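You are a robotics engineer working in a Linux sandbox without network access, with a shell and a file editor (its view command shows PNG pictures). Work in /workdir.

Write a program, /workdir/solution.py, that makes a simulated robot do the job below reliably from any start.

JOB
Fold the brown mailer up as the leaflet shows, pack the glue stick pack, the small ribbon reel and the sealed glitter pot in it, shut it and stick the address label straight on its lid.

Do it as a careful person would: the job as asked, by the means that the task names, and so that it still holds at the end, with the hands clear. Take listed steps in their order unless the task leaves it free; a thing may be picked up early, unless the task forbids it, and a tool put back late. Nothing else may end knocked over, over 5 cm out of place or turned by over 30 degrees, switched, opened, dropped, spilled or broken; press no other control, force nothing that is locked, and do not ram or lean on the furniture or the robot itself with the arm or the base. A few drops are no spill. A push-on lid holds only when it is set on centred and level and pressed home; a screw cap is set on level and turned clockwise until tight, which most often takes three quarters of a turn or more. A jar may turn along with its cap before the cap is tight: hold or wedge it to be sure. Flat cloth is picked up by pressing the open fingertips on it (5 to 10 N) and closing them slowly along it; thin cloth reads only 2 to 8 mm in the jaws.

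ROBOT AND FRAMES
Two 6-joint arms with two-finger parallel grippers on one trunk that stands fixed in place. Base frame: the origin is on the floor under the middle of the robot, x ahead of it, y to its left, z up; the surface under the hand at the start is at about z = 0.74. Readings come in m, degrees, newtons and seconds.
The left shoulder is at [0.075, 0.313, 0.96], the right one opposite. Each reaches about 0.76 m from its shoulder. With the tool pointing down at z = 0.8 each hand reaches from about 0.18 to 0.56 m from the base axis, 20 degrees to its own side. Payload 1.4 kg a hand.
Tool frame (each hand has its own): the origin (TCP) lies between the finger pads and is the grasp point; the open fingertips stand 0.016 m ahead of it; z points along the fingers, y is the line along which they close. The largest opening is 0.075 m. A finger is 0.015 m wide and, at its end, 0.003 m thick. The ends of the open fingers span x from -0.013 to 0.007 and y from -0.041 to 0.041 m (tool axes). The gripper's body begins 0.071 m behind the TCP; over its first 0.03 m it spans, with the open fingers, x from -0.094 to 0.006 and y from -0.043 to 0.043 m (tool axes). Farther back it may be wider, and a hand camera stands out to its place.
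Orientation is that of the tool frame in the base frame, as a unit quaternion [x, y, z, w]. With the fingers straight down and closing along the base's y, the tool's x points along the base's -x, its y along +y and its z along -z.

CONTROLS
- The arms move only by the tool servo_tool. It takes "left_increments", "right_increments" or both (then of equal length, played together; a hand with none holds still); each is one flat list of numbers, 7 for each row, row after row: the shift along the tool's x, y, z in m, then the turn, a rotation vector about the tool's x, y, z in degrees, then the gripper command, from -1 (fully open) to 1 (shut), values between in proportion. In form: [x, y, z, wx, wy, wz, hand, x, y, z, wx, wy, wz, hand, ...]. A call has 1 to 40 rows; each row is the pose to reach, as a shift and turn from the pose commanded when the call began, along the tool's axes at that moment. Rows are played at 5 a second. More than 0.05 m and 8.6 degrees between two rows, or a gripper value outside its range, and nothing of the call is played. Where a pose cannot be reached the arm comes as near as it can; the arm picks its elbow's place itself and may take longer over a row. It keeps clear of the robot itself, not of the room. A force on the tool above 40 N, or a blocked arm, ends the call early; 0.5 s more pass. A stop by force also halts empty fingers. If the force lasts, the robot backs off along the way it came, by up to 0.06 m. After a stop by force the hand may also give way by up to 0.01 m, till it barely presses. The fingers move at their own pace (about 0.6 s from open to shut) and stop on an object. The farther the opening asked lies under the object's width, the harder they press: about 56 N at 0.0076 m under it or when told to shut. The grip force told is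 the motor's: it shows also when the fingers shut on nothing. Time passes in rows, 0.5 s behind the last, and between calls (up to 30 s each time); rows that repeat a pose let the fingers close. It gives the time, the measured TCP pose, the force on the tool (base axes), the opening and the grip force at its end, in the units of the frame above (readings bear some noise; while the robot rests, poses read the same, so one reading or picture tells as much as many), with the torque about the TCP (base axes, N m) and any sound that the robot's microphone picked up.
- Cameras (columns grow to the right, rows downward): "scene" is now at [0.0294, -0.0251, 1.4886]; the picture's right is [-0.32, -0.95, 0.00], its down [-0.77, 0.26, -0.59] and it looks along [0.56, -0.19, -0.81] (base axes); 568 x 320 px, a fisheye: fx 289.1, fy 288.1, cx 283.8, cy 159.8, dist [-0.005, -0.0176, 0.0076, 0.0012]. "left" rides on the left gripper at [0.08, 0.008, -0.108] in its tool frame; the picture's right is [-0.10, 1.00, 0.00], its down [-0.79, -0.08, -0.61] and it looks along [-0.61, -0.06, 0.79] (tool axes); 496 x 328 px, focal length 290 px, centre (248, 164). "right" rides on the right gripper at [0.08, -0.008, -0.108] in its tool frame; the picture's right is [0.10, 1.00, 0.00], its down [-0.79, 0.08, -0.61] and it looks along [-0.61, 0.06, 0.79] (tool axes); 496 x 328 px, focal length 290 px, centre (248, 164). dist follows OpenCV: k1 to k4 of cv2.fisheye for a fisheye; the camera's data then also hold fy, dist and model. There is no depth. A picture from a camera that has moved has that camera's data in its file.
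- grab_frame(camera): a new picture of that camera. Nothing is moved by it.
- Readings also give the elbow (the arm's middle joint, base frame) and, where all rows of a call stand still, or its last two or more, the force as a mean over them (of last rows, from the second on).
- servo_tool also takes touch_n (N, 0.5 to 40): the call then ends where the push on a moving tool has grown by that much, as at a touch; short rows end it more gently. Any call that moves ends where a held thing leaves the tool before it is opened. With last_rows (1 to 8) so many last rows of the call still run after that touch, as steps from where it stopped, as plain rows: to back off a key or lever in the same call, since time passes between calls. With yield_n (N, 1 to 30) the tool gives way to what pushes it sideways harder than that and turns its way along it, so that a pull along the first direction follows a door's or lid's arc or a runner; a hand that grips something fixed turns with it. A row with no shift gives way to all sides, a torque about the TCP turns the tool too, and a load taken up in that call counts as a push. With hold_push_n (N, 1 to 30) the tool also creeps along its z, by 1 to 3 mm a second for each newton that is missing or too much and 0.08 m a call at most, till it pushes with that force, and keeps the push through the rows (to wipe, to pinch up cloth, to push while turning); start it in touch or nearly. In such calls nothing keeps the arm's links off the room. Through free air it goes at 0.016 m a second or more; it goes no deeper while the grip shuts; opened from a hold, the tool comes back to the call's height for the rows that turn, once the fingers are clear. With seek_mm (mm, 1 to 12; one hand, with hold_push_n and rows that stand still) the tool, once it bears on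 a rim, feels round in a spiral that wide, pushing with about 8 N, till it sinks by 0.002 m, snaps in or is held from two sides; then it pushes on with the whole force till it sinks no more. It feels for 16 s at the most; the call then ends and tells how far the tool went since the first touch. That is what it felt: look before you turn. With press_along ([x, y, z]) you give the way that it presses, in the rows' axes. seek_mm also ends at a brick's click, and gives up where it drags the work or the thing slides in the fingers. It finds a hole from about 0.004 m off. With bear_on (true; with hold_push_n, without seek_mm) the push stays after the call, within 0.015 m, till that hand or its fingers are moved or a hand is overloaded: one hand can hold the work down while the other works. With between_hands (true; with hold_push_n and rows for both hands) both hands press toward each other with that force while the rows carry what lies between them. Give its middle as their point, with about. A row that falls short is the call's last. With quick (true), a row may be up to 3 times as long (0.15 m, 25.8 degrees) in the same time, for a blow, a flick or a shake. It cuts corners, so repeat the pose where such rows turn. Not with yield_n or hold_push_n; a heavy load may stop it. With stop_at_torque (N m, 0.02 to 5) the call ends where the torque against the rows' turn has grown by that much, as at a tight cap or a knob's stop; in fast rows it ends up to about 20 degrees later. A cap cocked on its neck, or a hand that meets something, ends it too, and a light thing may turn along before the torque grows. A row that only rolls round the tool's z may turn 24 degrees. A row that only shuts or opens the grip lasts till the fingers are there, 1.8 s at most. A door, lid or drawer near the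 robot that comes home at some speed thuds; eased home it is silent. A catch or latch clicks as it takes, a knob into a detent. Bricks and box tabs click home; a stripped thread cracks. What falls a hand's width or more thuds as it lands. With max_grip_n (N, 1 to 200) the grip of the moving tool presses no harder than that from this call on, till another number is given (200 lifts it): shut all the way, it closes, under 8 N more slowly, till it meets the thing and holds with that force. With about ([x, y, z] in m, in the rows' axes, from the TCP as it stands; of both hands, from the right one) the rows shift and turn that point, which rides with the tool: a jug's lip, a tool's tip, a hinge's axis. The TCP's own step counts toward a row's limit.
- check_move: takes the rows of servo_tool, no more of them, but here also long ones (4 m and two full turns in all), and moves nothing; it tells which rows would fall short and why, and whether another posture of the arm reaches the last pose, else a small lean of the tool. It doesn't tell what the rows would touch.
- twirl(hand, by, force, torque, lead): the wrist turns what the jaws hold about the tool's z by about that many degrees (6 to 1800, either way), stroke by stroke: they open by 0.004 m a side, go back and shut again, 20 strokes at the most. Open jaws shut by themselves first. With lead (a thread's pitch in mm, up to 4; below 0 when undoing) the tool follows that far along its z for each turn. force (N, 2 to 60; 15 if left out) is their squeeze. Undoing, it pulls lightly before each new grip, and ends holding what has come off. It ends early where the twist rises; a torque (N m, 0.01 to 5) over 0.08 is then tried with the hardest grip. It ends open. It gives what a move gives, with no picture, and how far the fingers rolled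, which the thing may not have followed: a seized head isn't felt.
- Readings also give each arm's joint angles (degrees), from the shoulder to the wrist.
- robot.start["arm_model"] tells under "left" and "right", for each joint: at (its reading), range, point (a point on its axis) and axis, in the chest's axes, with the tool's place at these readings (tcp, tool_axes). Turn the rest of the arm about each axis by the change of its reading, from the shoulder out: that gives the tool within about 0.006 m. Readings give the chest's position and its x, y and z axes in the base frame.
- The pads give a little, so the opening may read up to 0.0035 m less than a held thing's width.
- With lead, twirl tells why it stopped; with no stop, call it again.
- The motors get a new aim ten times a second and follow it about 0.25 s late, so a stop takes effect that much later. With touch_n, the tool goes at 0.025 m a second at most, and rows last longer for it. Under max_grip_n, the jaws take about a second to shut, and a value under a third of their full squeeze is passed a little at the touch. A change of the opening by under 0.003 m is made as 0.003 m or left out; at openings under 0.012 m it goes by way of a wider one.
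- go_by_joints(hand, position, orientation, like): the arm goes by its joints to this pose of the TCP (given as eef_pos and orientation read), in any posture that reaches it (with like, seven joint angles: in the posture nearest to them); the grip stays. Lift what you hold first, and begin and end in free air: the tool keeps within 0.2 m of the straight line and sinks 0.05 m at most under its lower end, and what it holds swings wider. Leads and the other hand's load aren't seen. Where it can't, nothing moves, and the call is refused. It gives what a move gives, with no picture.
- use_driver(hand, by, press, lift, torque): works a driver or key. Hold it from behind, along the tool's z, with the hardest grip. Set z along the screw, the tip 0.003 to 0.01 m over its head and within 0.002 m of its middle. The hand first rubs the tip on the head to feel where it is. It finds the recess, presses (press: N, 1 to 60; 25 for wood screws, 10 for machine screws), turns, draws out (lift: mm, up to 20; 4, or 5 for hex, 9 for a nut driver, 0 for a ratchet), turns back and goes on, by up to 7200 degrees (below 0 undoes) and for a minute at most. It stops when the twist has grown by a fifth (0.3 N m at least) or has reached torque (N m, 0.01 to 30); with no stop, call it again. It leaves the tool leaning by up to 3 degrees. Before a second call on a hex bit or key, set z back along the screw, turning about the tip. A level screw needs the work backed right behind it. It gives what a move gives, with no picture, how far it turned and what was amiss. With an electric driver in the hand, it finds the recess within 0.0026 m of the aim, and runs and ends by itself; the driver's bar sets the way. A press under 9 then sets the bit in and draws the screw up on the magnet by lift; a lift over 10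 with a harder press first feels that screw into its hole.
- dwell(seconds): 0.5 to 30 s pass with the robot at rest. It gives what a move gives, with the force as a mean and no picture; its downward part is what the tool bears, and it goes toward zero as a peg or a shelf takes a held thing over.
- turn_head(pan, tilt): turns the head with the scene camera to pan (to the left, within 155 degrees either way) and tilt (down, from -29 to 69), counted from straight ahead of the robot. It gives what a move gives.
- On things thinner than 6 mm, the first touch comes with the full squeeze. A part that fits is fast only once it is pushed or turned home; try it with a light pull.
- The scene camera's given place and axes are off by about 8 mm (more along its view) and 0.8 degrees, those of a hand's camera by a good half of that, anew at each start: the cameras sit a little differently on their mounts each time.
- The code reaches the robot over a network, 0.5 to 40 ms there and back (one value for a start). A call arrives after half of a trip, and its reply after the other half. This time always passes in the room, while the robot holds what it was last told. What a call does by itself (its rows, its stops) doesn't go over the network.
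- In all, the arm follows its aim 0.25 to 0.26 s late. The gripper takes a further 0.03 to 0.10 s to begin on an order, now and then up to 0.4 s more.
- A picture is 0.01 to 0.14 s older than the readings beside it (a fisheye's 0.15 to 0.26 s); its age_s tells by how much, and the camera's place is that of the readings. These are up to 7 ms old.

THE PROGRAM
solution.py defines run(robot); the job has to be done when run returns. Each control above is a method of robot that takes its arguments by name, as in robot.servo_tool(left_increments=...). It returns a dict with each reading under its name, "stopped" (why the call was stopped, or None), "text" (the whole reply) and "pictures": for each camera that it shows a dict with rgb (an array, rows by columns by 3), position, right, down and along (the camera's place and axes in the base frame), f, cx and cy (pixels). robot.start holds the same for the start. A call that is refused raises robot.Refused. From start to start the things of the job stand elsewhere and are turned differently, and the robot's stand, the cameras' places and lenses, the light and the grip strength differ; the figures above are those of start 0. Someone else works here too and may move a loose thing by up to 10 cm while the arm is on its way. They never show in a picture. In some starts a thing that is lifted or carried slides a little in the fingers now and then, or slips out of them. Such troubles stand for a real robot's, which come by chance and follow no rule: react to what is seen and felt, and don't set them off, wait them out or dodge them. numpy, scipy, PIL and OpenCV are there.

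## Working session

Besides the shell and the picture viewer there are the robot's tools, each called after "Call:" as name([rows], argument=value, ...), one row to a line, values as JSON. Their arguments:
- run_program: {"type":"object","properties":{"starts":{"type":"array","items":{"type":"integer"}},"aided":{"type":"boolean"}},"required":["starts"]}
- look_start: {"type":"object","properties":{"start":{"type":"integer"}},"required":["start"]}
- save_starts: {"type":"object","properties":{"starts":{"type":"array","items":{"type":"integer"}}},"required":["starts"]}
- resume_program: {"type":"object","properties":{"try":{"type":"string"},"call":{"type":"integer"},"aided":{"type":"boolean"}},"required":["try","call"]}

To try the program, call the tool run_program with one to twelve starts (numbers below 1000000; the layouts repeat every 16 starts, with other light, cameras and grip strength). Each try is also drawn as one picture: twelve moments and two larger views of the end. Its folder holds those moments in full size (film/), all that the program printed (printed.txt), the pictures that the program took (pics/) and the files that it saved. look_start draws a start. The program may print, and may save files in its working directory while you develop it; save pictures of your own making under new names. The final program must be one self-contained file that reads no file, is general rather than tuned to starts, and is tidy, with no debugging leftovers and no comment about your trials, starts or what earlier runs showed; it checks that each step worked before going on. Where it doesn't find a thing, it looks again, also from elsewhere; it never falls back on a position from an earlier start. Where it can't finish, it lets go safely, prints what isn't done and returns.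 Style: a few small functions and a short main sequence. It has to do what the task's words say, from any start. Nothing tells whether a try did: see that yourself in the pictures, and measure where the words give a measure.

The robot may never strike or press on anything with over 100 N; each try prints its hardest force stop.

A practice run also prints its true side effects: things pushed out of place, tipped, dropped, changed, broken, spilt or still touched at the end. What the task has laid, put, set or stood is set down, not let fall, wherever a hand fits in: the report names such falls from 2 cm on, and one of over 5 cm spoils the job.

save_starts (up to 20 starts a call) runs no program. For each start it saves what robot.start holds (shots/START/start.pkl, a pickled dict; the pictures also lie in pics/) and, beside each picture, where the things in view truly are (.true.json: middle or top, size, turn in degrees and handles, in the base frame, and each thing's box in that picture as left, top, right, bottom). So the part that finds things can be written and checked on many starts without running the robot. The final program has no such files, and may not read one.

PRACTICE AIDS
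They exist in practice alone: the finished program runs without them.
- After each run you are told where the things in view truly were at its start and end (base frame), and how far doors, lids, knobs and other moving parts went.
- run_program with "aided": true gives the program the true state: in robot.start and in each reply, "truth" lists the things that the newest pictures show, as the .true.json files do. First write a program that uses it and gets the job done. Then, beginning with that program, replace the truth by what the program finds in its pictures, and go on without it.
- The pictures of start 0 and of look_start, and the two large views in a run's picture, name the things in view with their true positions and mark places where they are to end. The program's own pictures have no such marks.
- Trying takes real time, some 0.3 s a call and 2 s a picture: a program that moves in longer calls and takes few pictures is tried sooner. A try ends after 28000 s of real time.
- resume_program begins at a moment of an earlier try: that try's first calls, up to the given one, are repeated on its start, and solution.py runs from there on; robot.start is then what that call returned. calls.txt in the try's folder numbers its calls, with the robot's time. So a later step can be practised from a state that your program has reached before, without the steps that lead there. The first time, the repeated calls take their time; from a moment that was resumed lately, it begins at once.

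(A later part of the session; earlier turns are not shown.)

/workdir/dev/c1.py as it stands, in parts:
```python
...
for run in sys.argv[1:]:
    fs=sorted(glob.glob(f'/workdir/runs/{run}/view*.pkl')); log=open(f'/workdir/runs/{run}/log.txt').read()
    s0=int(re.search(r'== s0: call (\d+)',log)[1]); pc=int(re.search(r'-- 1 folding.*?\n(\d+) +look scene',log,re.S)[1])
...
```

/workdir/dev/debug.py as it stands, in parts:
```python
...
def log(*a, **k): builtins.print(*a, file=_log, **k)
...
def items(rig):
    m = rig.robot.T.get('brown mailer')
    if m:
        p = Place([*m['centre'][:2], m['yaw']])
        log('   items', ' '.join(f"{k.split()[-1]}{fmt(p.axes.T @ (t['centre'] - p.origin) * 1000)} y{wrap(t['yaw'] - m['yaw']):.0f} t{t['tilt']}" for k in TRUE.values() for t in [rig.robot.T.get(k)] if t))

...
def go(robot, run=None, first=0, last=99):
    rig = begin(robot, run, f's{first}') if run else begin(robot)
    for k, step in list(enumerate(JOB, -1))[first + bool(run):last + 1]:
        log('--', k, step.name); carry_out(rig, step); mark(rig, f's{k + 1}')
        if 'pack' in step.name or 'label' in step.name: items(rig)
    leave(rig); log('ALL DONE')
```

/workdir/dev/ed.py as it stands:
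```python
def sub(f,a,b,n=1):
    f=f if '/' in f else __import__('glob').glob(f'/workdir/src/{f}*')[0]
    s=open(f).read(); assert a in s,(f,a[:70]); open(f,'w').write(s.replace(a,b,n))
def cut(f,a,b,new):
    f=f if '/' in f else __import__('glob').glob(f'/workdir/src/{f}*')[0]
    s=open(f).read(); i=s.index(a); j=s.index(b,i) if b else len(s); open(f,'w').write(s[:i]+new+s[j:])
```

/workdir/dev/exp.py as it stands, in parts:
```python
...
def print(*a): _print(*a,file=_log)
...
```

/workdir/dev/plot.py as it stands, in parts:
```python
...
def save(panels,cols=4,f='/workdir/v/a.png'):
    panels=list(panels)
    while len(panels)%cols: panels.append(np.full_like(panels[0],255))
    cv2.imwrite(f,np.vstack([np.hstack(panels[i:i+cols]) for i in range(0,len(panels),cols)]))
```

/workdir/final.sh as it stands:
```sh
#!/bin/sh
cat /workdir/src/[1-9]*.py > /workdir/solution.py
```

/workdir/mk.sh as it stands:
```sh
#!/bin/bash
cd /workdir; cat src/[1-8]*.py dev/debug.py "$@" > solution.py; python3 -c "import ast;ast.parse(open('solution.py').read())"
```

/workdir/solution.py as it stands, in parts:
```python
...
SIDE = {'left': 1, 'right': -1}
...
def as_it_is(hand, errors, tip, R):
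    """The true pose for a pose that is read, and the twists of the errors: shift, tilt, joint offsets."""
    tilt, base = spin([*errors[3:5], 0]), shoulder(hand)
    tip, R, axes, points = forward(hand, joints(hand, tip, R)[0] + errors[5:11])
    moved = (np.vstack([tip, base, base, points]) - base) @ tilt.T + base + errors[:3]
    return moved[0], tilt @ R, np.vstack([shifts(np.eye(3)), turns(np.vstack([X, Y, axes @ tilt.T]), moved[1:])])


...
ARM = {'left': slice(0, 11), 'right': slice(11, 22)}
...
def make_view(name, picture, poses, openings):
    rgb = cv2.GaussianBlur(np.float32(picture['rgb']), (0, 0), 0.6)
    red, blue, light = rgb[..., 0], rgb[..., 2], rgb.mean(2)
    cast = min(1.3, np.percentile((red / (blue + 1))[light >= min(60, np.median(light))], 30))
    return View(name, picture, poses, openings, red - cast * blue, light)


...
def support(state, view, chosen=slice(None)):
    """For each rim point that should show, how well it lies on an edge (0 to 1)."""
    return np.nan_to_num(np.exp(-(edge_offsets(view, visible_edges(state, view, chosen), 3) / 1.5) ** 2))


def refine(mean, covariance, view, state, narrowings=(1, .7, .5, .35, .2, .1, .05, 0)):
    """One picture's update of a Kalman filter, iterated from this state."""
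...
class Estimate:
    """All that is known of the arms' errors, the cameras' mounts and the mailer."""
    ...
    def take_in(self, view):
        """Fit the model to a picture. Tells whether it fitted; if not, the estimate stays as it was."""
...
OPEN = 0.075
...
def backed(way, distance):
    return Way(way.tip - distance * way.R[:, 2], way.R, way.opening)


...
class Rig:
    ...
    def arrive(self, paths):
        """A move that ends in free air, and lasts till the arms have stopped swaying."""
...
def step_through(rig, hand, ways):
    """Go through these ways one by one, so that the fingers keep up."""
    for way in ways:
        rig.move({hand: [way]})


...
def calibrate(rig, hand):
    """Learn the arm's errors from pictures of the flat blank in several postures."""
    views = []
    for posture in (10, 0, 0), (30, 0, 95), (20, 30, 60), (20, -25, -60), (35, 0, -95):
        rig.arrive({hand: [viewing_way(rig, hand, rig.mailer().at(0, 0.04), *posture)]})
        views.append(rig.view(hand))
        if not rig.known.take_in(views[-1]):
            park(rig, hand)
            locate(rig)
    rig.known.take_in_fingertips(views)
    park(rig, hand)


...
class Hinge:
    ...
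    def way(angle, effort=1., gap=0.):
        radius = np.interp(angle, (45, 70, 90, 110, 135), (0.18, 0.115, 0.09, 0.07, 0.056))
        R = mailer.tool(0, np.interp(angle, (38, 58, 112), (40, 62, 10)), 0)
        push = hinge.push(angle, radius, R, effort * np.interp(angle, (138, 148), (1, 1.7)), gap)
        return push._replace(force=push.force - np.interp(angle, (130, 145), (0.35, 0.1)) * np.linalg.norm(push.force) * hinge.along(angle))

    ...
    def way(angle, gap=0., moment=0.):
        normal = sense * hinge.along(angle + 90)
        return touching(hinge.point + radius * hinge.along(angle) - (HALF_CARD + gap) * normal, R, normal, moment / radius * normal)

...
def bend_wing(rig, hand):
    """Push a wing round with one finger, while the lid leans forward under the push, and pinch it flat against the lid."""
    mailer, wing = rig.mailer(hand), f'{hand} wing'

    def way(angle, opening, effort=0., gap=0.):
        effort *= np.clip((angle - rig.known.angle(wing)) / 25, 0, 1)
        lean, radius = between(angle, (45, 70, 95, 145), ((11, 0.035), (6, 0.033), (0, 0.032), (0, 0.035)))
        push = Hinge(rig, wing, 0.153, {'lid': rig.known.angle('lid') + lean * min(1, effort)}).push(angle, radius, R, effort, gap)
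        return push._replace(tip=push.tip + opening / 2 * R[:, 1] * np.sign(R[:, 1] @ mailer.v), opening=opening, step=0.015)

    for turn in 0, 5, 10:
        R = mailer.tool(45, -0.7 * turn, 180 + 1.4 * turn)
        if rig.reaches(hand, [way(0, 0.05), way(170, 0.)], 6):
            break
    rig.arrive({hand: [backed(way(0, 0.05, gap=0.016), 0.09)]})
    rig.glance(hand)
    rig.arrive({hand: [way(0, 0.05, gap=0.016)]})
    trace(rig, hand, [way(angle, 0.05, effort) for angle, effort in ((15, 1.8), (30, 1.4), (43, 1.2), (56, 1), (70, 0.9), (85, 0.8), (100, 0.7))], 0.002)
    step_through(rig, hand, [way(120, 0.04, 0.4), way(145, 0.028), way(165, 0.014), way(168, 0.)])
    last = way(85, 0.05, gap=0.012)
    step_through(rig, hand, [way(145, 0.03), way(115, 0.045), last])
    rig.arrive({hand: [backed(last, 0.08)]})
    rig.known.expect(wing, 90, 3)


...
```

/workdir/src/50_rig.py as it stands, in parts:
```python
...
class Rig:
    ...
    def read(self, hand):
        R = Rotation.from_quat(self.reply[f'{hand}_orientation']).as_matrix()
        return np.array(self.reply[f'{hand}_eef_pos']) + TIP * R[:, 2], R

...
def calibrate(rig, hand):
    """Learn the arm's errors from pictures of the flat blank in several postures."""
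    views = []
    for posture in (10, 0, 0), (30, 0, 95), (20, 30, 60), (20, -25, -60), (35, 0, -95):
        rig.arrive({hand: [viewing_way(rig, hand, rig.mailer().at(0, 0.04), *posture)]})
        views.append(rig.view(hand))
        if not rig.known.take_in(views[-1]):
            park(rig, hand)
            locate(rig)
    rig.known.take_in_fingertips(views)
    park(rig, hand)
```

```bash
cd /workdir && sed -n 26,90p src/10_geometry.py; cat src/30_mailer.py src/40_vision.py
```

```text
    """A step did not go as planned."""


# ---------------------------------------------------------------- geometry

def sind(a):
    return np.sin(np.radians(a))


def cosd(a):
    return np.cos(np.radians(a))


def wrap(a):
    return (a + 180) % 360 - 180


def unit(v):
    return v / (np.linalg.norm(v, axis=-1, keepdims=True) + 1e-12)


def spin(vector):
    return cv2.Rodrigues(np.radians(np.asarray(vector, float)))[0]


def spin_between(A, B):
    return Rotation.from_matrix(A.T @ B).as_rotvec(degrees=True)


def frame(z, x):
    z = unit(z)
    x = unit(x - z * (z @ x))
    return np.column_stack([x, np.cross(z, x), z])


def shifts(axes):
    """Twists (velocity of the origin, rate of turn) of unit shifts along these axes."""
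    return np.hstack([axes, 0 * axes])


def turns(axes, points):
    """Twists of turns by one degree about these axes through these points."""
    return np.radians(np.hstack([np.cross(points, axes), axes]))


def camera_of(picture):
    return np.array(picture['position']), np.column_stack([picture['right'], picture['down'], picture['along']])


def project(picture, camera, points):
    """Pixels of points in the base frame."""
    d = (points - camera[0]) @ camera[1]
    centre = [picture['cx'], picture['cy']]
    if picture.get('model') != 'fisheye':
        return d[..., :2] / np.maximum(d[..., 2:], 1e-3) * picture['f'] + centre
    r = np.hypot(d[..., :1], d[..., 1:2]) + 1e-9
    a = np.arctan2(r, d[..., 2:])
    a = a * (1 + sum(k * a ** (2 * i + 2) for i, k in enumerate(picture['dist'])))
    return d[..., :2] * a / r * [picture['f'], picture['fy']] + centre


def sample(image, pixels):
    return map_coordinates(image, [pixels[..., 1], pixels[..., 0]], order=1, cval=np.nan)


# ---------------------------------------------------------------- the mailer

Panel = namedtuple('Panel', 'parent crease way outline')
HALF_CARD = 0.0015


def mailer_panels():
    """Each panel's parent, a point of its crease, the way it points and its outline, all as it lies flat."""
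    middle = {
        'base': (None, 0, 0, [(88.5, -51.5), (88.5, 51.5)]),
        'front': ('base', -51.5, -1, [(0, -94), (8.5, -98.5), (11, -104.5), (85, -104.5), (85, -51.5)]),
        'back': ('base', 51.5, 1, [(85, 51.5), (85, 104.5)]),
        'lid': ('back', 104.5, 1, [(77, 104.5), (77, 204)]),
        'flap': ('lid', 204, 1, [(73, 204), (73, 233), (70, 241), (64, 248), (54, 252)])}
    ear = [(85, 53), (131, 53), (131, 86.5), (106, 101), (85, 101.5)]
    sides = {
        'front ear': ('front', 85, [(u, -v) for u, v in ear[::-1]]),
        'back ear': ('back', 85, ear),
        'outer': ('base', 88.5, [(88.5, -52), (141.5, -52), (141.5, 52), (88.5, 52)]),
        'top': ('outer', 141.5, [(141.5, -48.3), (148, -48.3), (148, 48.3), (141.5, 48.3)]),
        'inner': ('top', 148, [(148, -48.3), (197, -45.7), (197, 45.7), (148, 48.3)]),
        'wing': ('lid', 77, [(77, 106.5), (88, 109), (100, 118), (112, 133), (121.5, 150), (121.5, 181), (77, 201)])}
    panels = {name: (parent, (0, v), (0, way), half + [(-a, b) for a, b in half[::-1] if a])
              for name, (parent, v, way, half) in middle.items()}
    for hand, s in SIDE.items():
        for name, (parent, u, outline) in sides.items():
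            panels[f'{hand} {name}'] = (f'{hand} {parent}' if parent in sides else parent, (-s * u, 0), (-s, 0),
                                        [(-s * a, b) for a, b in outline[::-s]])
    return {name: Panel(parent, np.r_[crease, 1.5] / 1000, np.r_[way, 0.], np.array([(u, v, 1.5) for u, v in outline]) / 1000)
            for name, (parent, crease, way, outline) in panels.items()}


PANELS = mailer_panels()
NAMES = list(PANELS)
CREASES = NAMES[1:]


def carries(crease, name):
    return name is not None and (name == crease or carries(crease, PANELS[name].parent))


def panel_map():
    """Which panel covers each square millimetre of the flat blank; -1 for none."""
    cells = np.full((600, 600), -1, np.int16)
    for k, panel in enumerate(PANELS.values()):
        cv2.fillPoly(cells, [np.int32(np.round(panel.outline[:, :2] * 1000 + 300))], k)
    return cells


def panel_at(flat):
    cell = np.int32(np.clip(np.round(flat[..., :2] * 1000 + 300), 0, 599))
    return PANEL_MAP[cell[..., 1], cell[..., 0]]


def rim_points(spacing=0.007):
    """Points along all panel outlines: the panel, the place, the outward direction and whether the card is cut there."""
    found = []
    for k, panel in enumerate(PANELS.values()):
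        for a, b in zip(panel.outline, np.roll(panel.outline, -1, 0)):
            count = int(np.linalg.norm(b - a) / spacing) + 1
            for t in (np.arange(count) + 0.5) / count:
                point, out = a + t * (b - a), np.cross(unit(b - a), Z)
                beyond = panel_at(point + 0.002 * out)
                found.append((k, point, out, beyond < 0 or NAMES[beyond] != panel.parent and PANELS[NAMES[beyond]].parent != NAMES[k]))
    return [np.array(column) for column in zip(*found)]


PANEL_MAP = panel_map()
RIM_PANEL, RIM_POINT, RIM_OUT, RIM_CUT = rim_points()
RIM_CARRIED = np.array([[carries(crease, name) for crease in CREASES] for name in NAMES])[RIM_PANEL]


def fold(pose, angles):
    """Each panel's turn and shift from flat to base coordinates, and the twists of x, y, yaw and all creases."""
    placed = {'base': (spin(pose[2] * Z), np.array([*pose[:2], TABLE]))}
    axes, points = [Z], [placed['base'][1]]
    for name, angle in zip(CREASES, angles):
        panel = PANELS[name]
        R, t = placed[panel.parent]
        axis = np.array([panel.way[1], -panel.way[0], 0])
        bent = R @ spin(axis * angle)
        axes.append(R @ axis)
        points.append(t + R @ panel.crease)
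        placed[name] = bent, points[-1] - bent @ panel.crease
    R, t = map(np.array, zip(*placed.values()))
    return R, t, np.vstack([shifts(np.array([X, Y])), turns(np.array(axes), np.array(points))])


def first_hit(R, t, eye, points):
    """The panel that the ray from the eye through each point meets first; -1 for none."""
    start = np.einsum('kji,kj->ki', R, eye - t)[:, None]
    rays = (points - eye) @ R
    reach = (HALF_CARD * (1 + np.sign(start[..., 2] - HALF_CARD)) - start[..., 2]) / (rays[..., 2] + 1e-12)
    met = (panel_at(start + reach[..., None] * rays) == np.arange(len(R))[:, None]) & (reach > 0)
    return np.where(met.any(0), np.where(met, reach, np.inf).argmin(0), -1)



# ---------------------------------------------------------------- fitting the model to pictures

ARM = {'left': slice(0, 11), 'right': slice(11, 22)}
MOUNT = {'left': slice(22, 28), 'right': slice(28, 34), 'scene': slice(34, 40)}
JITTER, POSE, ANGLES = slice(40, 46), slice(46, 49), slice(49, 49 + len(CREASES))
ARM_SPREAD = [.01, .006, .004, .7, .7, 1, 1, 1, 3, 2, 2]
ARM_DRIFT = [.0005] * 3 + [0, 0, .05, .05, .05, .15, .15, .15]
MOUNT_SPREAD = {'left': [.003] * 3 + [.4] * 3, 'right': [.003] * 3 + [.4] * 3, 'scene': [.006] * 3 + [.6] * 3}
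JITTER_SPREAD = {'left': [.001] * 3 + [.25] * 3, 'right': [.001] * 3 + [.25] * 3, 'scene': [.0003] * 3 + [.03] * 3}

View = namedtuple('View', 'name picture poses openings brown light')


def make_view(name, picture, poses, openings):
    rgb = cv2.GaussianBlur(np.float32(picture['rgb']), (0, 0), 0.6)
    red, blue, light = rgb[..., 0], rgb[..., 2], rgb.mean(2)
    cast = min(1.3, np.percentile((red / (blue + 1))[light >= min(60, np.median(light))], 30))
    return View(name, picture, poses, openings, red - cast * blue, light)


def true_camera(state, view):
    """The camera's true place and axes, and how each entry of the state moves it."""
    place, axes = camera_of(view.picture)
    twists = np.zeros((len(state), 6))
    if view.name in SIDE:
        tip, R = view.poses[view.name]
        true_tip, true_R, twists[ARM[view.name]] = as_it_is(view.name, state[ARM[view.name]], tip, R)
        place, axes = true_tip + true_R @ R.T @ (place - tip), true_R @ R.T @ axes
    twists[MOUNT[view.name]] = twists[JITTER] = np.vstack([shifts(axes.T), turns(axes.T, place)])
    error = state[MOUNT[view.name]] + state[JITTER]
    return (place + axes @ error[:3], axes @ spin(error[3:])), twists


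def behind_arms(state, view, eye, points):
    """Which points an arm hides from the eye."""
    balls = np.vstack([arm_balls(hand, *as_it_is(hand, state[ARM[hand]], *view.poses[hand])[:2], view.openings[hand])
                       for hand in SIDE])
    balls = balls[np.linalg.norm(balls[:, :3] - eye, axis=1) > 0.08]
    rays, centres = points - eye, balls[:, :3] - eye
    along = np.clip(unit(rays) @ centres.T, 0, np.linalg.norm(rays, axis=1)[:, None])
    misses = (centres ** 2).sum(1) + along ** 2 - 2 * along * (unit(rays) @ centres.T)
    return (misses < (balls[:, 3] + 0.003) ** 2).any(1)


Edges = namedtuple('Edges', 'index pixels steps shade J')


def visible_edges(state, view, chosen=slice(None)):
    """The rim points that should show as edges, with their pixels, a pixel's step outward and their Jacobian.

    Where more card lies beyond an edge, its shade tells whether that should be lighter (1) or darker (-1).
    """
    camera, camera_twists = true_camera(state, view)
    eye, index = camera[0], np.arange(len(RIM_PANEL))[chosen]
    R, t, twists = fold(state[POSE], state[ANGLES])
    faces = R[:, :, 2] * np.sign(((eye - t) * R[:, :, 2]).sum(1) - HALF_CARD)[:, None]
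    panel = RIM_PANEL[index]
    out, face = np.einsum('nij,nj->ni', R[panel], RIM_OUT[index]), faces[panel]
    points = np.einsum('nij,nj->ni', R[panel], RIM_POINT[index]) + t[panel] + HALF_CARD * face
    rays, pixel = unit(points - eye), np.linalg.norm(points - eye, axis=1)[:, None] / view.picture['f']
    normal = unit(np.cross(np.cross(face, out), rays))
    normal *= np.sign((normal * out).sum(1))[:, None]
    step = normal * pixel
    shows = (first_hit(R, t, eye, points - 2 * step - 0.0005 * out) == panel) & ((points - eye) @ camera[1][:, 2] > 0.04)
    beyond = first_hit(R, t, eye, points + 2 * step + 0.002 * normal)
    shade = np.where(beyond < 0, 0, np.fix(2.5 * (faces[beyond, 2].clip(0) - face[:, 2].clip(0))).clip(-1, 1))
    shows &= ((beyond < 0) | (shade != 0)) & ~behind_arms(state, view, eye, points)
    points = points - 2 * HALF_CARD * face * (RIM_CUT[index] & (shade > 0) & ((face * normal).sum(1) < 0))[:, None]
    wrench = np.hstack([normal, np.cross(points, normal)]) / pixel
    J = -wrench @ camera_twists.T
    J[:, POSE.start:] = wrench @ twists.T * np.hstack([np.ones((len(index), 3)), RIM_CARRIED[index]])
    pixels = project(view.picture, camera, points)
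    shows &= ((pixels > 3) & (pixels < np.array(view.brown.shape[::-1]) - 4)).all(1)
    steps = project(view.picture, camera, points + step) - pixels
    return Edges(*(column[shows] for column in (index, pixels, steps, shade, J)))


def edge_offsets(view, edges, reach):
    """How many pixels farther out than expected the edges lie; nan where none is within reach."""
    offsets = np.arange(-np.ceil(np.max(reach, initial=1)) - 1, np.ceil(np.max(reach, initial=1)) + 1.1, 0.5)
    spots = edges.pixels[:, None] + offsets[:, None] * edges.steps[:, None]
    inner = edges.shade[:, None] != 0
    profile = np.where(inner, -0.5 * edges.shade[:, None] * sample(view.light, spots), sample(view.brown, spots))
    fall, offsets = np.nan_to_num(profile[:, :-3] - profile[:, 3:]), offsets[:-3] + 0.75
    least = np.where(inner, 0.06, 0.15) * (np.abs(profile[:, :-3]) + 15)
    peak = (fall[:, 1:-1] >= fall[:, :-2]) & (fall[:, 1:-1] >= fall[:, 2:]) & (fall > least)[:, 1:-1]
    worth = peak * fall[:, 1:-1] * (1 - (offsets[1:-1] / np.reshape(reach, (-1, 1)) / 1.2) ** 2)
    best, rows = worth.argmax(1) + 1, np.arange(len(spots))
    a, b, c = (fall[rows, best + k] for k in (-1, 0, 1))
    return np.where(worth.max(1) > 0, offsets[best] + 0.25 * (a - c) / (a - 2 * b + c - 1e-6), np.nan)


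def support(state, view, chosen=slice(None)):
    """For each rim point that should show, how well it lies on an edge (0 to 1)."""
    return np.nan_to_num(np.exp(-(edge_offsets(view, visible_edges(state, view, chosen), 3) / 1.5) ** 2))


def refine(mean, covariance, view, state, narrowings=(1, .7, .5, .35, .2, .1, .05, 0)):
    """One picture's update of a Kalman filter, iterated from this state."""
    prior, spread = np.linalg.inv(covariance), covariance
    for narrowing in narrowings:
        edges = visible_edges(state, view)
        reach = np.clip(2.5 * narrowing * np.sqrt((edges.J @ covariance * edges.J).sum(1)), 3, 40)
        offsets = edge_offsets(view, edges, reach)
        J, reach, offsets = (a[np.isfinite(offsets)] for a in (edges.J, reach, offsets))
        change = 0 * state
        for _ in range(4):
            weights = 0.4 / (1 + ((offsets - J @ change) * 3 / reach) ** 2) ** 2 * 3 / reach
            spread = np.linalg.inv(prior + J.T * weights @ J)
            change = spread @ (J.T @ (weights * offsets) - prior @ (state - mean))
        state = state + change
    return state, (spread + spread.T) / 2


def scan_crease(state, view, crease, span):
    """The state with this crease at the angle, within the span, that fits the picture best."""
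    k, trials = CREASES.index(crease), []
    for change in np.arange(-span, span + 1, 3.):
        trial = state.copy()
        trial[ANGLES.start + k] += change
        fits = support(trial, view, RIM_CARRIED[:, k])
        trials.append(((fits - 0.2).sum() - (change / span) ** 2, trial))
    return max(trials, key=lambda trial: trial[0])[1]


def search_pose(state, view, yaws):
    """The state with the mailer at the place and the yaw where its outline matches the picture best."""
    camera, cell, half = true_camera(state, view)[0], 0.004, 80
    xs, ys = np.arange(-0.12, 0.95, cell), np.arange(-0.7, 0.7, cell)
    table = np.stack(np.broadcast_arrays(xs[:, None], ys, TABLE), -1)
    brown = np.nan_to_num(sample(view.brown / (view.light + 20), project(view.picture, camera, table)))
    brown = np.float32(np.clip(brown - np.median(brown[100:200, 100:250]).clip(max=0.05), 0, 0.2))
    trials = []
    for yaw in yaws:
        R, t, _ = fold([*state[POSE][:2], yaw], state[ANGLES])
        shape = np.zeros((2 * half + 1,) * 2, np.uint8)
        for panel, Q, shift in zip(PANELS.values(), R, t):
            rays = panel.outline @ Q.T + shift - camera[0]
            flat = camera[0][:2] + rays[:, :2] * (TABLE - camera[0][2]) / rays[:, 2:] - state[POSE][:2]
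            cv2.fillPoly(shape, [np.int32(np.round(flat[:, ::-1] / cell + half))], 1)
        inside, around = shape - cv2.erode(shape, np.ones((7, 7))), cv2.dilate(shape, np.ones((7, 7))) - shape
        match = cv2.matchTemplate(brown, np.float32(inside / inside.sum() - around / around.sum()), cv2.TM_CCORR)
        i, j = np.unravel_index(match.argmax(), match.shape)
        trials.append((match[i, j], xs[i + half], ys[j + half], yaw))
    state = state.copy()
    state[POSE] = max(trials)[1:]
    return state


def fingertip_pixels(light, expected):
    """Where the dark fingertips end near the expected pixels; nan if that isn't clear."""
    found = []
    for x, y in np.int32(expected):
        window = cv2.resize(light[y - 26:y + 34, x - 30:x + 30], None, fx=4, fy=4)
        labels = cv2.connectedComponents(np.uint8(window < (np.percentile(window[-30:], 15) + np.median(window[:24])) / 2))[1]
        ys, xs = np.nonzero(labels == np.bincount(labels[-1], minlength=2)[1:].argmax() + 1)
        top = ys.min(initial=len(labels))
        found.append([xs[ys < top + 6].mean() / 4 + x - 30.4, top / 4 + y - 26.5] if 0 < top < 210 else [np.nan] * 2)
    return np.array(found)


class Estimate:
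    """All that is known of the arms' errors, the cameras' mounts and the mailer."""

    def __init__(self):
        spread = np.r_[ARM_SPREAD, ARM_SPREAD, *MOUNT_SPREAD.values(), np.ones(9), [0.5] * len(CREASES)]
        self.state, self.covariance = np.zeros(len(spread)), np.diag(spread ** 2)

    @property
    def pose(self):
        return self.state[POSE].copy()

    def angle(self, crease):
        return self.state[ANGLES][CREASES.index(crease)]

    def spread(self, crease):
        return np.sqrt(self.covariance.diagonal()[ANGLES][CREASES.index(crease)])

    def doubt(self, entries, spread):
        self.covariance[entries, entries] += np.diag(np.square(spread))

    def reset(self, entries, values, spread):
        self.state[entries] = values
        self.covariance[entries, :] = self.covariance[:, entries] = 0
        self.doubt(entries, spread)

    def expect(self, crease, angle, spread=10):
        k = ANGLES.start + CREASES.index(crease)
        self.reset(slice(k, k + 1), angle, [spread])

    def take_in(self, view):
        """Fit the model to a picture. Tells whether it fitted; if not, the estimate stays as it was."""
        self.reset(JITTER, 0, JITTER_SPREAD[view.name])
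        if view.name in SIDE:
            self.doubt(ARM[view.name], ARM_DRIFT)
        state, covariance = refine(self.state, self.covariance, view, self.state)
        doubtful = [crease for crease in CREASES if self.spread(crease) > 5]
        for crease in doubtful:
            state = scan_crease(state, view, crease, 3 * round(self.spread(crease)))
        if doubtful:
            state, covariance = refine(self.state, self.covariance, view, state, (.1, .05, 0, 0))
        fits = support(state, view)
        if len(fits) < 20 or fits.mean() < 0.5:
            return False
        self.state, self.covariance = state, covariance
        return True

    def measure(self, views, creases):
        """Set these creases, one after the other, to the angles at which their panels fit the pictures best."""
        states = []
        for view in views:
            self.reset(JITTER, 0, JITTER_SPREAD[view.name])
            states.append(refine(self.state, self.covariance, view, self.state)[0])
        order = [CREASES.index(crease) for crease in creases]
        for n, k in enumerate(order):
            angles = np.arange(-3 if PANELS[CREASES[k]].parent == 'base' else -60, 115, 3.)
            chosen, scores = RIM_CARRIED[:, k] & ~RIM_CARRIED[:, [j for j in order[n + 1:] if carries(CREASES[k], CREASES[j])]].any(1), []
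            for angle in angles:
                for state in states:
                    state[ANGLES.start + k] = angle
                scores.append(sum((support(state, view, chosen) - 0.3).sum() for state, view in zip(states, views)))
            best = angles[np.argmax(scores - 3 * np.tanh(np.abs(angles - self.angle(CREASES[k])) / 30))]
            self.expect(CREASES[k], best, 3)
            for state in states:
                state[ANGLES.start + k] = best

    def take_in_fingertips(self, views):
        """Tie a hand's camera to its fingertips, from pictures with one opening and changing backgrounds."""
        view = views[-1]
        camera, twists = true_camera(self.state, view)
        tip, R, _ = as_it_is(view.name, self.state[ARM[view.name]], *view.poses[view.name])
        points = np.array([tip + R @ [0.005, s * (view.openings[view.name] / 2 + 0.0015), 0] for s in (-1, 1)])
        expected = project(view.picture, camera, points)
        missed = (fingertip_pixels(np.percentile([v.light for v in views], 75, axis=0), expected) - expected).ravel()
        J = np.zeros((4, len(self.state)))
        for k in range(len(self.state))[MOUNT[view.name]]:
            moved = points - 1e-3 * (twists[k, :3] + np.cross(twists[k, 3:], points))
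            J[:, k] = 1e3 * (project(view.picture, camera, moved) - expected).ravel()
        J, missed = J[np.isfinite(missed)], missed[np.isfinite(missed)]
        gain = self.covariance @ J.T @ np.linalg.inv(J @ self.covariance @ J.T + np.eye(len(J)))
        self.state, self.covariance = self.state + gain @ missed, self.covariance - gain @ J @ self.covariance
```

```bash
cd /workdir && python3 - <<'E'
import glob,re,collections
c=collections.Counter()
for f in sorted(glob.glob('runs/09[0-9]_*/log.txt')+glob.glob('runs/10[0-9]_*/log.txt')):
    t=open(f).read(); i=t.find('-- -1'); j=t.find('== s0')
    if i<0 or j<0: continue
    for h in 'left','right':
        r=re.findall(rf'look {h} (ok|FAIL) n\d+ \S+ dtip\((\S+) (\S+) (\S+)\)',t[i:j])
        p=''.join('.' if x[0]=='ok' else 'F' for x in r); c[p]+=1
        if 'F' in p: print(f.split('/')[1],h,p,[x[1:] for x in r if x[0]=='ok'][:2])
print(c)
E
python3 - <<'E'
import pickle
from PIL import Image
import numpy as np
ims=[pickle.load(open(f'/workdir/runs/104_start76/view{c:04d}.pkl','rb'))['picture']['rgb'] for c in (14,21,27,34)]
Image.fromarray(np.vstack([np.hstack(ims[:2]),np.hstack(ims[2:])])).save('/workdir/tmp_a.png')
E
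```

```text
099_start24 left F..... [('27', '-16', '16'), ('-1', '-1', '-5')]
099_start28 left FFF... [('-28', '-24', '-27'), ('5', '3', '7')]
101_start44 left FFF... [('-33', '-15', '-17'), ('1', '4', '0')]
103_start60 left FFF... [('-43', '-5', '-16'), ('2', '1', '1')]
104_start76 left FFF... [('-34', '-10', '-13'), ('-2', '4', '-4')]
Counter({'......': 115, 'FFF...': 4, 'F.....': 1})
```

View /workdir/tmp_a.png

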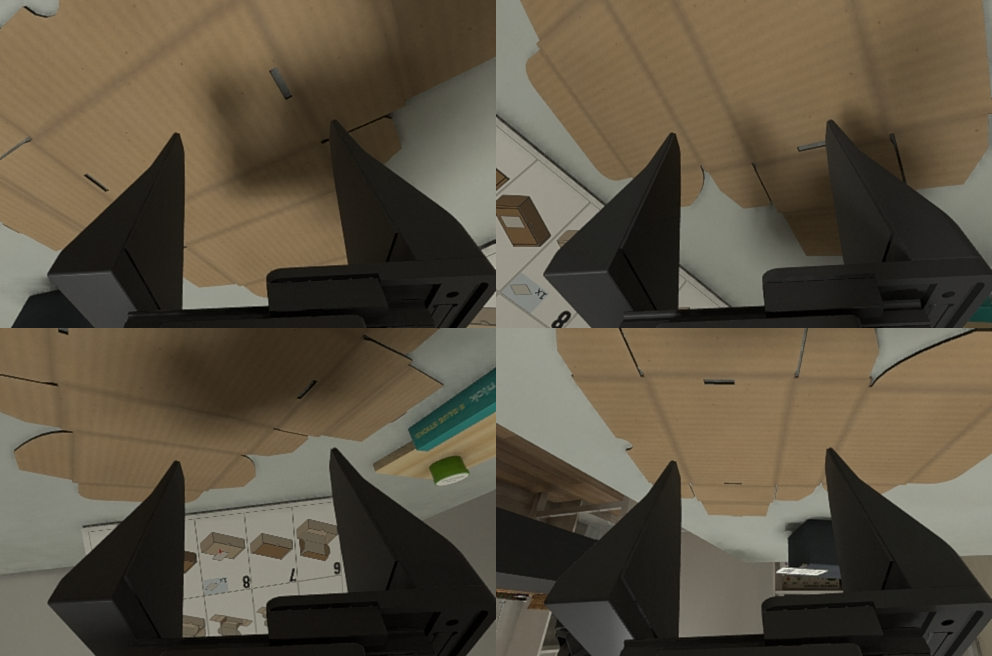

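```bash
cd /workdir && python3 - <<'E'
exec(open('/workdir/dev/ed.py').read())
sub('40','''    def take_in(self, view):
        """Fit the model to a picture. Tells whether it fitted; if not, the estimate stays as it was."""''','''    def take_in(self, view, guess=0.):
        """Fit the model to a picture, from the estimate plus a guess. Tells whether it fitted; if not, the estimate stays as it was."""''')
sub('40','''        state, covariance = refine(self.state, self.covariance, view, self.state)
        doubtful''','''        state, covariance = refine(self.state, self.covariance, view, self.state + guess)
        doubtful''')
sub('40','''    def measure(self, views, creases):''','''    def take_in_from_afar(self, view):
        """Fit the model to a picture also where the errors are unusually large."""
        guesses = np.random.default_rng(0).multivariate_normal(0 * self.state, 2 * self.covariance, 12)
        return any(self.take_in(view, guess) for guess in (0., *guesses, *-guesses))

    def measure(self, views, creases):''')
sub('50','if not rig.known.take_in(views[-1]):','if not rig.known.take_in_from_afar(views[-1]):')
sub('80','''    step_through(rig, hand, [way(120, 0.04, 0.4), way(145, 0.028), way(165, 0.014), way(168, 0.)])
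    last = way(85, 0.05, gap=0.012)
    step_through(rig, hand, [way(145, 0.03), way(115, 0.045), last])
    rig.arrive({hand: [backed(last, 0.08)]})
''','''    last = way(150, OPEN, gap=0.046)
    step_through(rig, hand, [way(120, 0.04, 0.4), way(145, 0.028), way(165, 0.014), way(168, 0.), way(145, 0.03), way(145, 0.052, gap=0.022), last])
    rig.arrive({hand: [backed(last, 0.11)]})
''')
E
./final.sh; python3 - <<'E'
exec(open('/workdir/solution.py').read())
import pickle,glob,re,time
for run in '099_start24','099_start28','101_start44','103_start60','104_start76':
    t=open(f'/workdir/runs/{run}/log.txt').read(); t=t[:t.find('== s0')]
    calls=[int(c) for c in re.findall(r'(\d+)   look left',t)][:5]
    ds=[pickle.load(open(f'/workdir/runs/{run}/view{c:04d}.pkl','rb')) for c in calls]
    vs=[make_view('left',d['picture'],d['poses'],d['openings']) for d in ds]
    for first in range(3):
        k=Estimate(); k.state,k.covariance=ds[0]['state'].copy(),ds[0]['covariance'].copy(); o=[]
        for v in vs[first:]+vs[:first]:
            t0=time.time(); ok=k.take_in_from_afar(v); o.append(f'{ok and support(k.state,v).mean():.2f}/{time.time()-t0:.1f}s')
        print(run,first,*o,np.round(k.state[:3]*1000),np.round(k.state[3:11],1))
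E
```

```text
099_start24 0 0.92/0.3s 0.86/0.3s 0.89/0.1s 0.95/0.1s 0.95/0.0s [-27.  -2.  -5.] [-0.4  0.2  1.1 -0.8  0.2 -3.9  1.9  2.5]
099_start24 1 0.92/0.0s 0.92/0.0s 0.95/0.0s 0.95/0.0s 0.00/0.9s [-28.  -1.   0.] [ 0.   0.1  1.  -0.2 -0.3 -4.5  1.5  2.5]
099_start24 2 0.92/0.0s 0.95/0.0s 0.95/0.0s 0.00/0.9s 0.93/0.0s [-28.  -1.   1.] [-0.   0.2  1.2 -0.3 -0.3 -4.3  1.7  2.6]
099_start28 0 0.79/0.1s 0.00/0.8s 0.77/0.2s 0.93/0.0s 0.93/0.0s [17.  5.  3.] [-0.   1.  -0.4  1.7 -0.5  7.3  0.2  1.5]
099_start28 1 0.95/0.1s 0.90/0.0s 0.92/0.0s 0.94/0.0s 0.76/0.7s [13.  8. -1.] [-0.2  0.8 -0.6  2.2  0.2  8.4  0.4  1.6]
099_start28 2 0.91/0.1s 0.93/0.0s 0.94/0.0s 0.76/0.6s 0.00/0.9s [14.  9. -3.] [-0.3  1.1 -0.4  2.1 -0.4  9.   0.5  1.8]
101_start44 0 0.84/0.1s 0.94/0.0s 0.88/0.0s 0.93/0.0s 0.96/0.0s [15.  3. -0.] [ 0.9 -0.2 -1.2  0.9 -0.3  7.6 -1.4  0.7]
101_start44 1 0.94/0.1s 0.90/0.0s 0.94/0.0s 0.96/0.0s 0.76/0.0s [15.  3. -0.] [ 0.8 -0.1 -1.2  0.9 -0.2  7.7 -1.3  0.6]
101_start44 2 0.92/0.1s 0.94/0.0s 0.96/0.0s 0.76/0.0s 0.94/0.0s [14.  3.  0.] [ 0.8 -0.  -1.2  0.9 -0.4  7.8 -1.4  0.6]
103_start60 0 0.79/0.1s 0.94/0.0s 0.87/0.0s 0.91/0.0s 0.96/0.0s [20.  4.  0.] [ 0.8  0.  -1.6  0.7 -0.5  7.9 -1.3  0.6]
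103_start60 1 0.94/0.1s 0.87/0.0s 0.93/0.0s 0.96/0.0s 0.71/0.0s [20.  5.  1.] [ 0.8  0.  -1.6  0.8 -0.4  8.  -1.3  0.5]
103_start60 2 0.90/0.1s 0.94/0.0s 0.96/0.0s 0.68/0.0s 0.93/0.0s [20.  5.  1.] [ 0.8  0.1 -1.6  0.8 -0.5  8.  -1.4  0.5]
104_start76 0 0.78/0.1s 0.91/0.0s 0.88/0.1s 0.78/0.0s 0.91/0.0s [21.  5.  0.] [ 0.5  0.3 -1.8  1.  -0.8  7.9 -1.1  0.7]
104_start76 1 0.94/0.1s 0.91/0.0s 0.94/0.0s 0.95/0.0s 0.57/0.4s [21.  7. -0.] [ 0.9  0.  -1.4  0.7 -0.1  8.2 -1.4  1.1]
104_start76 2 0.92/0.1s 0.94/0.0s 0.95/0.0s 0.60/0.4s 0.95/0.0s [21.  7.  1.] [ 1.   0.  -1.5  1.1 -0.9  8.1 -1.4  1. ]
```

```bash
cd /workdir && python3 - <<'E'
import glob,re,collections
c=collections.Counter()
for f in sorted(glob.glob('runs/099_*/calls.txt')+glob.glob('runs/10[0-9]_*/calls.txt')):
    L=[l.split() for l in open(f) if re.match(r'\d+ ',l)]; n=0
    log=open(f.replace('calls.txt','log.txt')).read().split('\n')
    for l in L:
        if l[3]=='dwell': n+=1
        else:
            c[n]+=1
            if n>=7:
                k=int(l[0])-n-1
                print(f.split('/')[1],n,[x[:70] for x in log if x.startswith(f'{k} ')],l[3])
            n=0
print(sorted(c.items()))
E
```

```text
104_start76 7 ['6 calibrate: l(-19 1 110) e(6 8 10) F(0 1 -1) w75 | (410 -102 741) -10'] grab_frame
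[(0, 14435), (1, 5420), (2, 921), (3, 7), (4, 1), (6, 2), (7, 1)]
```

```bash
cd /workdir && for r in 099_start24 099_start28 101_start44 103_start60 104_start76 104_start72; do echo $r; sed -n 5,16p runs/$r/calls.txt | awk '{printf "%s:%s(%s) ",$1,substr($4,1,5),$2}'; echo; grep -m1 calibrate runs/$r/log.txt | cut -c1-90; done; python3 - <<'E'
exec(open('/workdir/solution.py').read())
import pickle,glob,re,time
# fit of the first view under the estimate from the other four, all starts
for f in sorted(glob.glob('/workdir/runs/10[34]_*/log.txt')):
    t=open(f).read(); t=t[:t.find('== s0')]; o=f.split('/')[-2]
    for h in SIDE:
        calls=[int(c) for c in re.findall(rf'(\d+)   look {h}',t)][:5]
        ds=[pickle.load(open(f.replace('log.txt',f'view{c:04d}.pkl'),'rb')) for c in calls]
        vs=[make_view(h,d['picture'],d['poses'],d['openings']) for d in ds]
        k=Estimate(); k.state,k.covariance=ds[0]['state'].copy(),ds[0]['covariance'].copy()
        for v in vs[1:]: k.take_in_from_afar(v)
        before=k.state.copy(); ok=k.take_in_from_afar(vs[0])
        tips=[np.linalg.norm(as_it_is(h,before[ARM[h]],*v.poses[h])[0]-as_it_is(h,k.state[ARM[h]],*v.poses[h])[0])*1000 for v in vs]
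        o+=f' {h} {ok and support(k.state,vs[0]).mean():.2f} d{tips[0]:.1f}/{max(tips[1:]):.1f}'
    print(o)
E
```

```text
099_start24
5:servo(11.9) 6:grab_(12.0) 7:servo(15.2) 8:grab_(15.3) 9:servo(18.5) 10:grab_(18.6) 11:servo(20.8) 12:grab_(20.8) 13:servo(24.9) 14:grab_(24.9) 15:servo(26.9) 16:grab_(26.9) 
5 calibrate: l(-27 -13 96) e(1 -7 -4) F(-4 -4 -2) w75 | (435 -77 741) -104 t0 
099_start28
5:servo(11.7) 6:grab_(11.7) 7:servo(14.9) 8:grab_(15.0) 9:servo(18.2) 10:grab_(18.2) 11:servo(23.0) 12:grab_(23.1) 13:servo(25.7) 14:grab_(25.7) 15:servo(29.7) 16:grab_(29.7) 
5 calibrate: l(-24 -1 106) e(1 6 6) F(-3 -5 -2) w75 | (410 -102 741) -108 t0 
101_start44
5:grab_(7.7) 6:servo(12.7) 7:dwell(13.7) 8:dwell(14.7) 9:dwell(15.8) 10:grab_(15.8) 11:servo(19.0) 12:dwell(20.1) 13:grab_(20.1) 14:servo(23.3) 15:dwell(24.3) 16:dwell(25.4) 
6 calibrate: l(-22 -6 99) e(4 0 -1) F(-4 -5 -1) w75 | (410 -102 741) -108 t0 
103_start60
5:grab_(7.7) 6:servo(12.6) 7:dwell(13.6) 8:dwell(14.7) 9:dwell(15.7) 10:grab_(15.7) 11:servo(19.0) 12:dwell(20.0) 13:dwell(21.0) 14:grab_(21.0) 15:servo(24.2) 16:dwell(25.2) 
6 calibrate: l(-24 -7 99) e(1 -0 -1) F(-3 -6 -1) w75 | (410 -102 741) -108 t0 
104_start76
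5:grab_(10.4) 6:servo(15.4) 7:dwell(16.4) 8:dwell(17.4) 9:dwell(18.4) 10:dwell(19.5) 11:dwell(20.5) 12:dwell(21.5) 13:dwell(22.6) 14:grab_(22.6) 15:servo(26.2) 16:dwell(27.2) 
6 calibrate: l(-19 1 110) e(6 8 10) F(0 1 -1) w75 | (410 -102 741) -108 t0 
104_start72
5:grab_(7.6) 6:servo(12.4) 7:dwell(13.4) 8:dwell(14.4) 9:grab_(14.4) 10:servo(17.5) 11:dwell(18.5) 12:grab_(18.5) 13:servo(20.6) 14:dwell(21.6) 15:grab_(21.7) 16:servo(25.7) 
6 calibrate: l(-24 -10 97) e(1 -3 -3) F(-3 -5 -0) w75 | (435 -77 741) -104 t0 
103_start34 left 0.92 d0.7/0.7 right 0.95 d0.6/0.7
103_start36 left 0.95 d0.5/0.4 right 0.94 d0.7/0.7
103_start41 left 0.94 d0.5/0.5 right 0.94 d0.7/0.7
103_start45 left 0.90 d0.5/0.6 right 0.93 d0.5/0.5
103_start49 left 0.92 d2.4/2.2 right 0.92 d0.8/0.7
103_start53 left 0.94 d1.6/1.4 right 0.91 d1.2/1.1
103_start58 left 0.92 d0.6/0.6 right 0.95 d1.3/1.2
103_start59 left 0.90 d1.2/1.1 right 0.92 d0.5/0.6
103_start60 left 0.71 d3.6/3.2 right 0.92 d0.5/0.5
103_start62 left 0.93 d0.5/0.5 right 0.89 d1.2/1.1
103_start69 left 0.94 d1.1/1.1 right 0.90 d1.0/1.0
103_start75 left 0.90 d0.6/0.6 right 0.94 d1.2/1.1
104_start64 left 0.95 d0.8/0.8 right 0.92 d0.6/0.6
104_start65 left 0.81 d1.5/1.5 right 0.94 d0.8/0.9
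104_start67 left 0.94 d0.8/0.8 right 0.91 d1.6/1.4
104_start70 left 0.91 d0.3/0.3 right 0.92 d0.6/0.5
104_start71 left 0.91 d1.1/0.9 right 0.91 d1.1/1.0
104_start72 left 0.93 d0.6/0.7 right 0.91 d0.3/0.6
104_start74 left 0.96 d0.5/0.5 right 0.94 d1.1/1.0
104_start76 left 0.57 d6.8/6.2 right 0.92 d0.2/0.3
104_start78 left 0.94 d0.6/0.6 right 0.90 d0.7/0.7
104_start79 left 0.94 d0.7/0.8 right 0.93 d0.4/0.3
104_start85 left 0.94 d1.3/1.1 right 0.92 d2.0/1.8
104_start91 left 0.92 d1.7/1.5 right 0.94 d0.4/0.4
```

```bash
cd /workdir && python3 - <<'E'
exec(open('/workdir/dev/ed.py').read())
sub('50','for posture in (10, 0, 0), (30, 0, 95), (20, 30, 60), (20, -25, -60), (35, 0, -95):','for posture in (30, 0, 95), (20, 30, 60), (24, 0, 0), (20, -25, -60), (35, 0, -95):')
E
cat > dev/cal.py <<'E'
TRIES = 3
def test(robot): go(robot, last=0)
E
./mk.sh dev/cal.py
```

```text
(no output)
```

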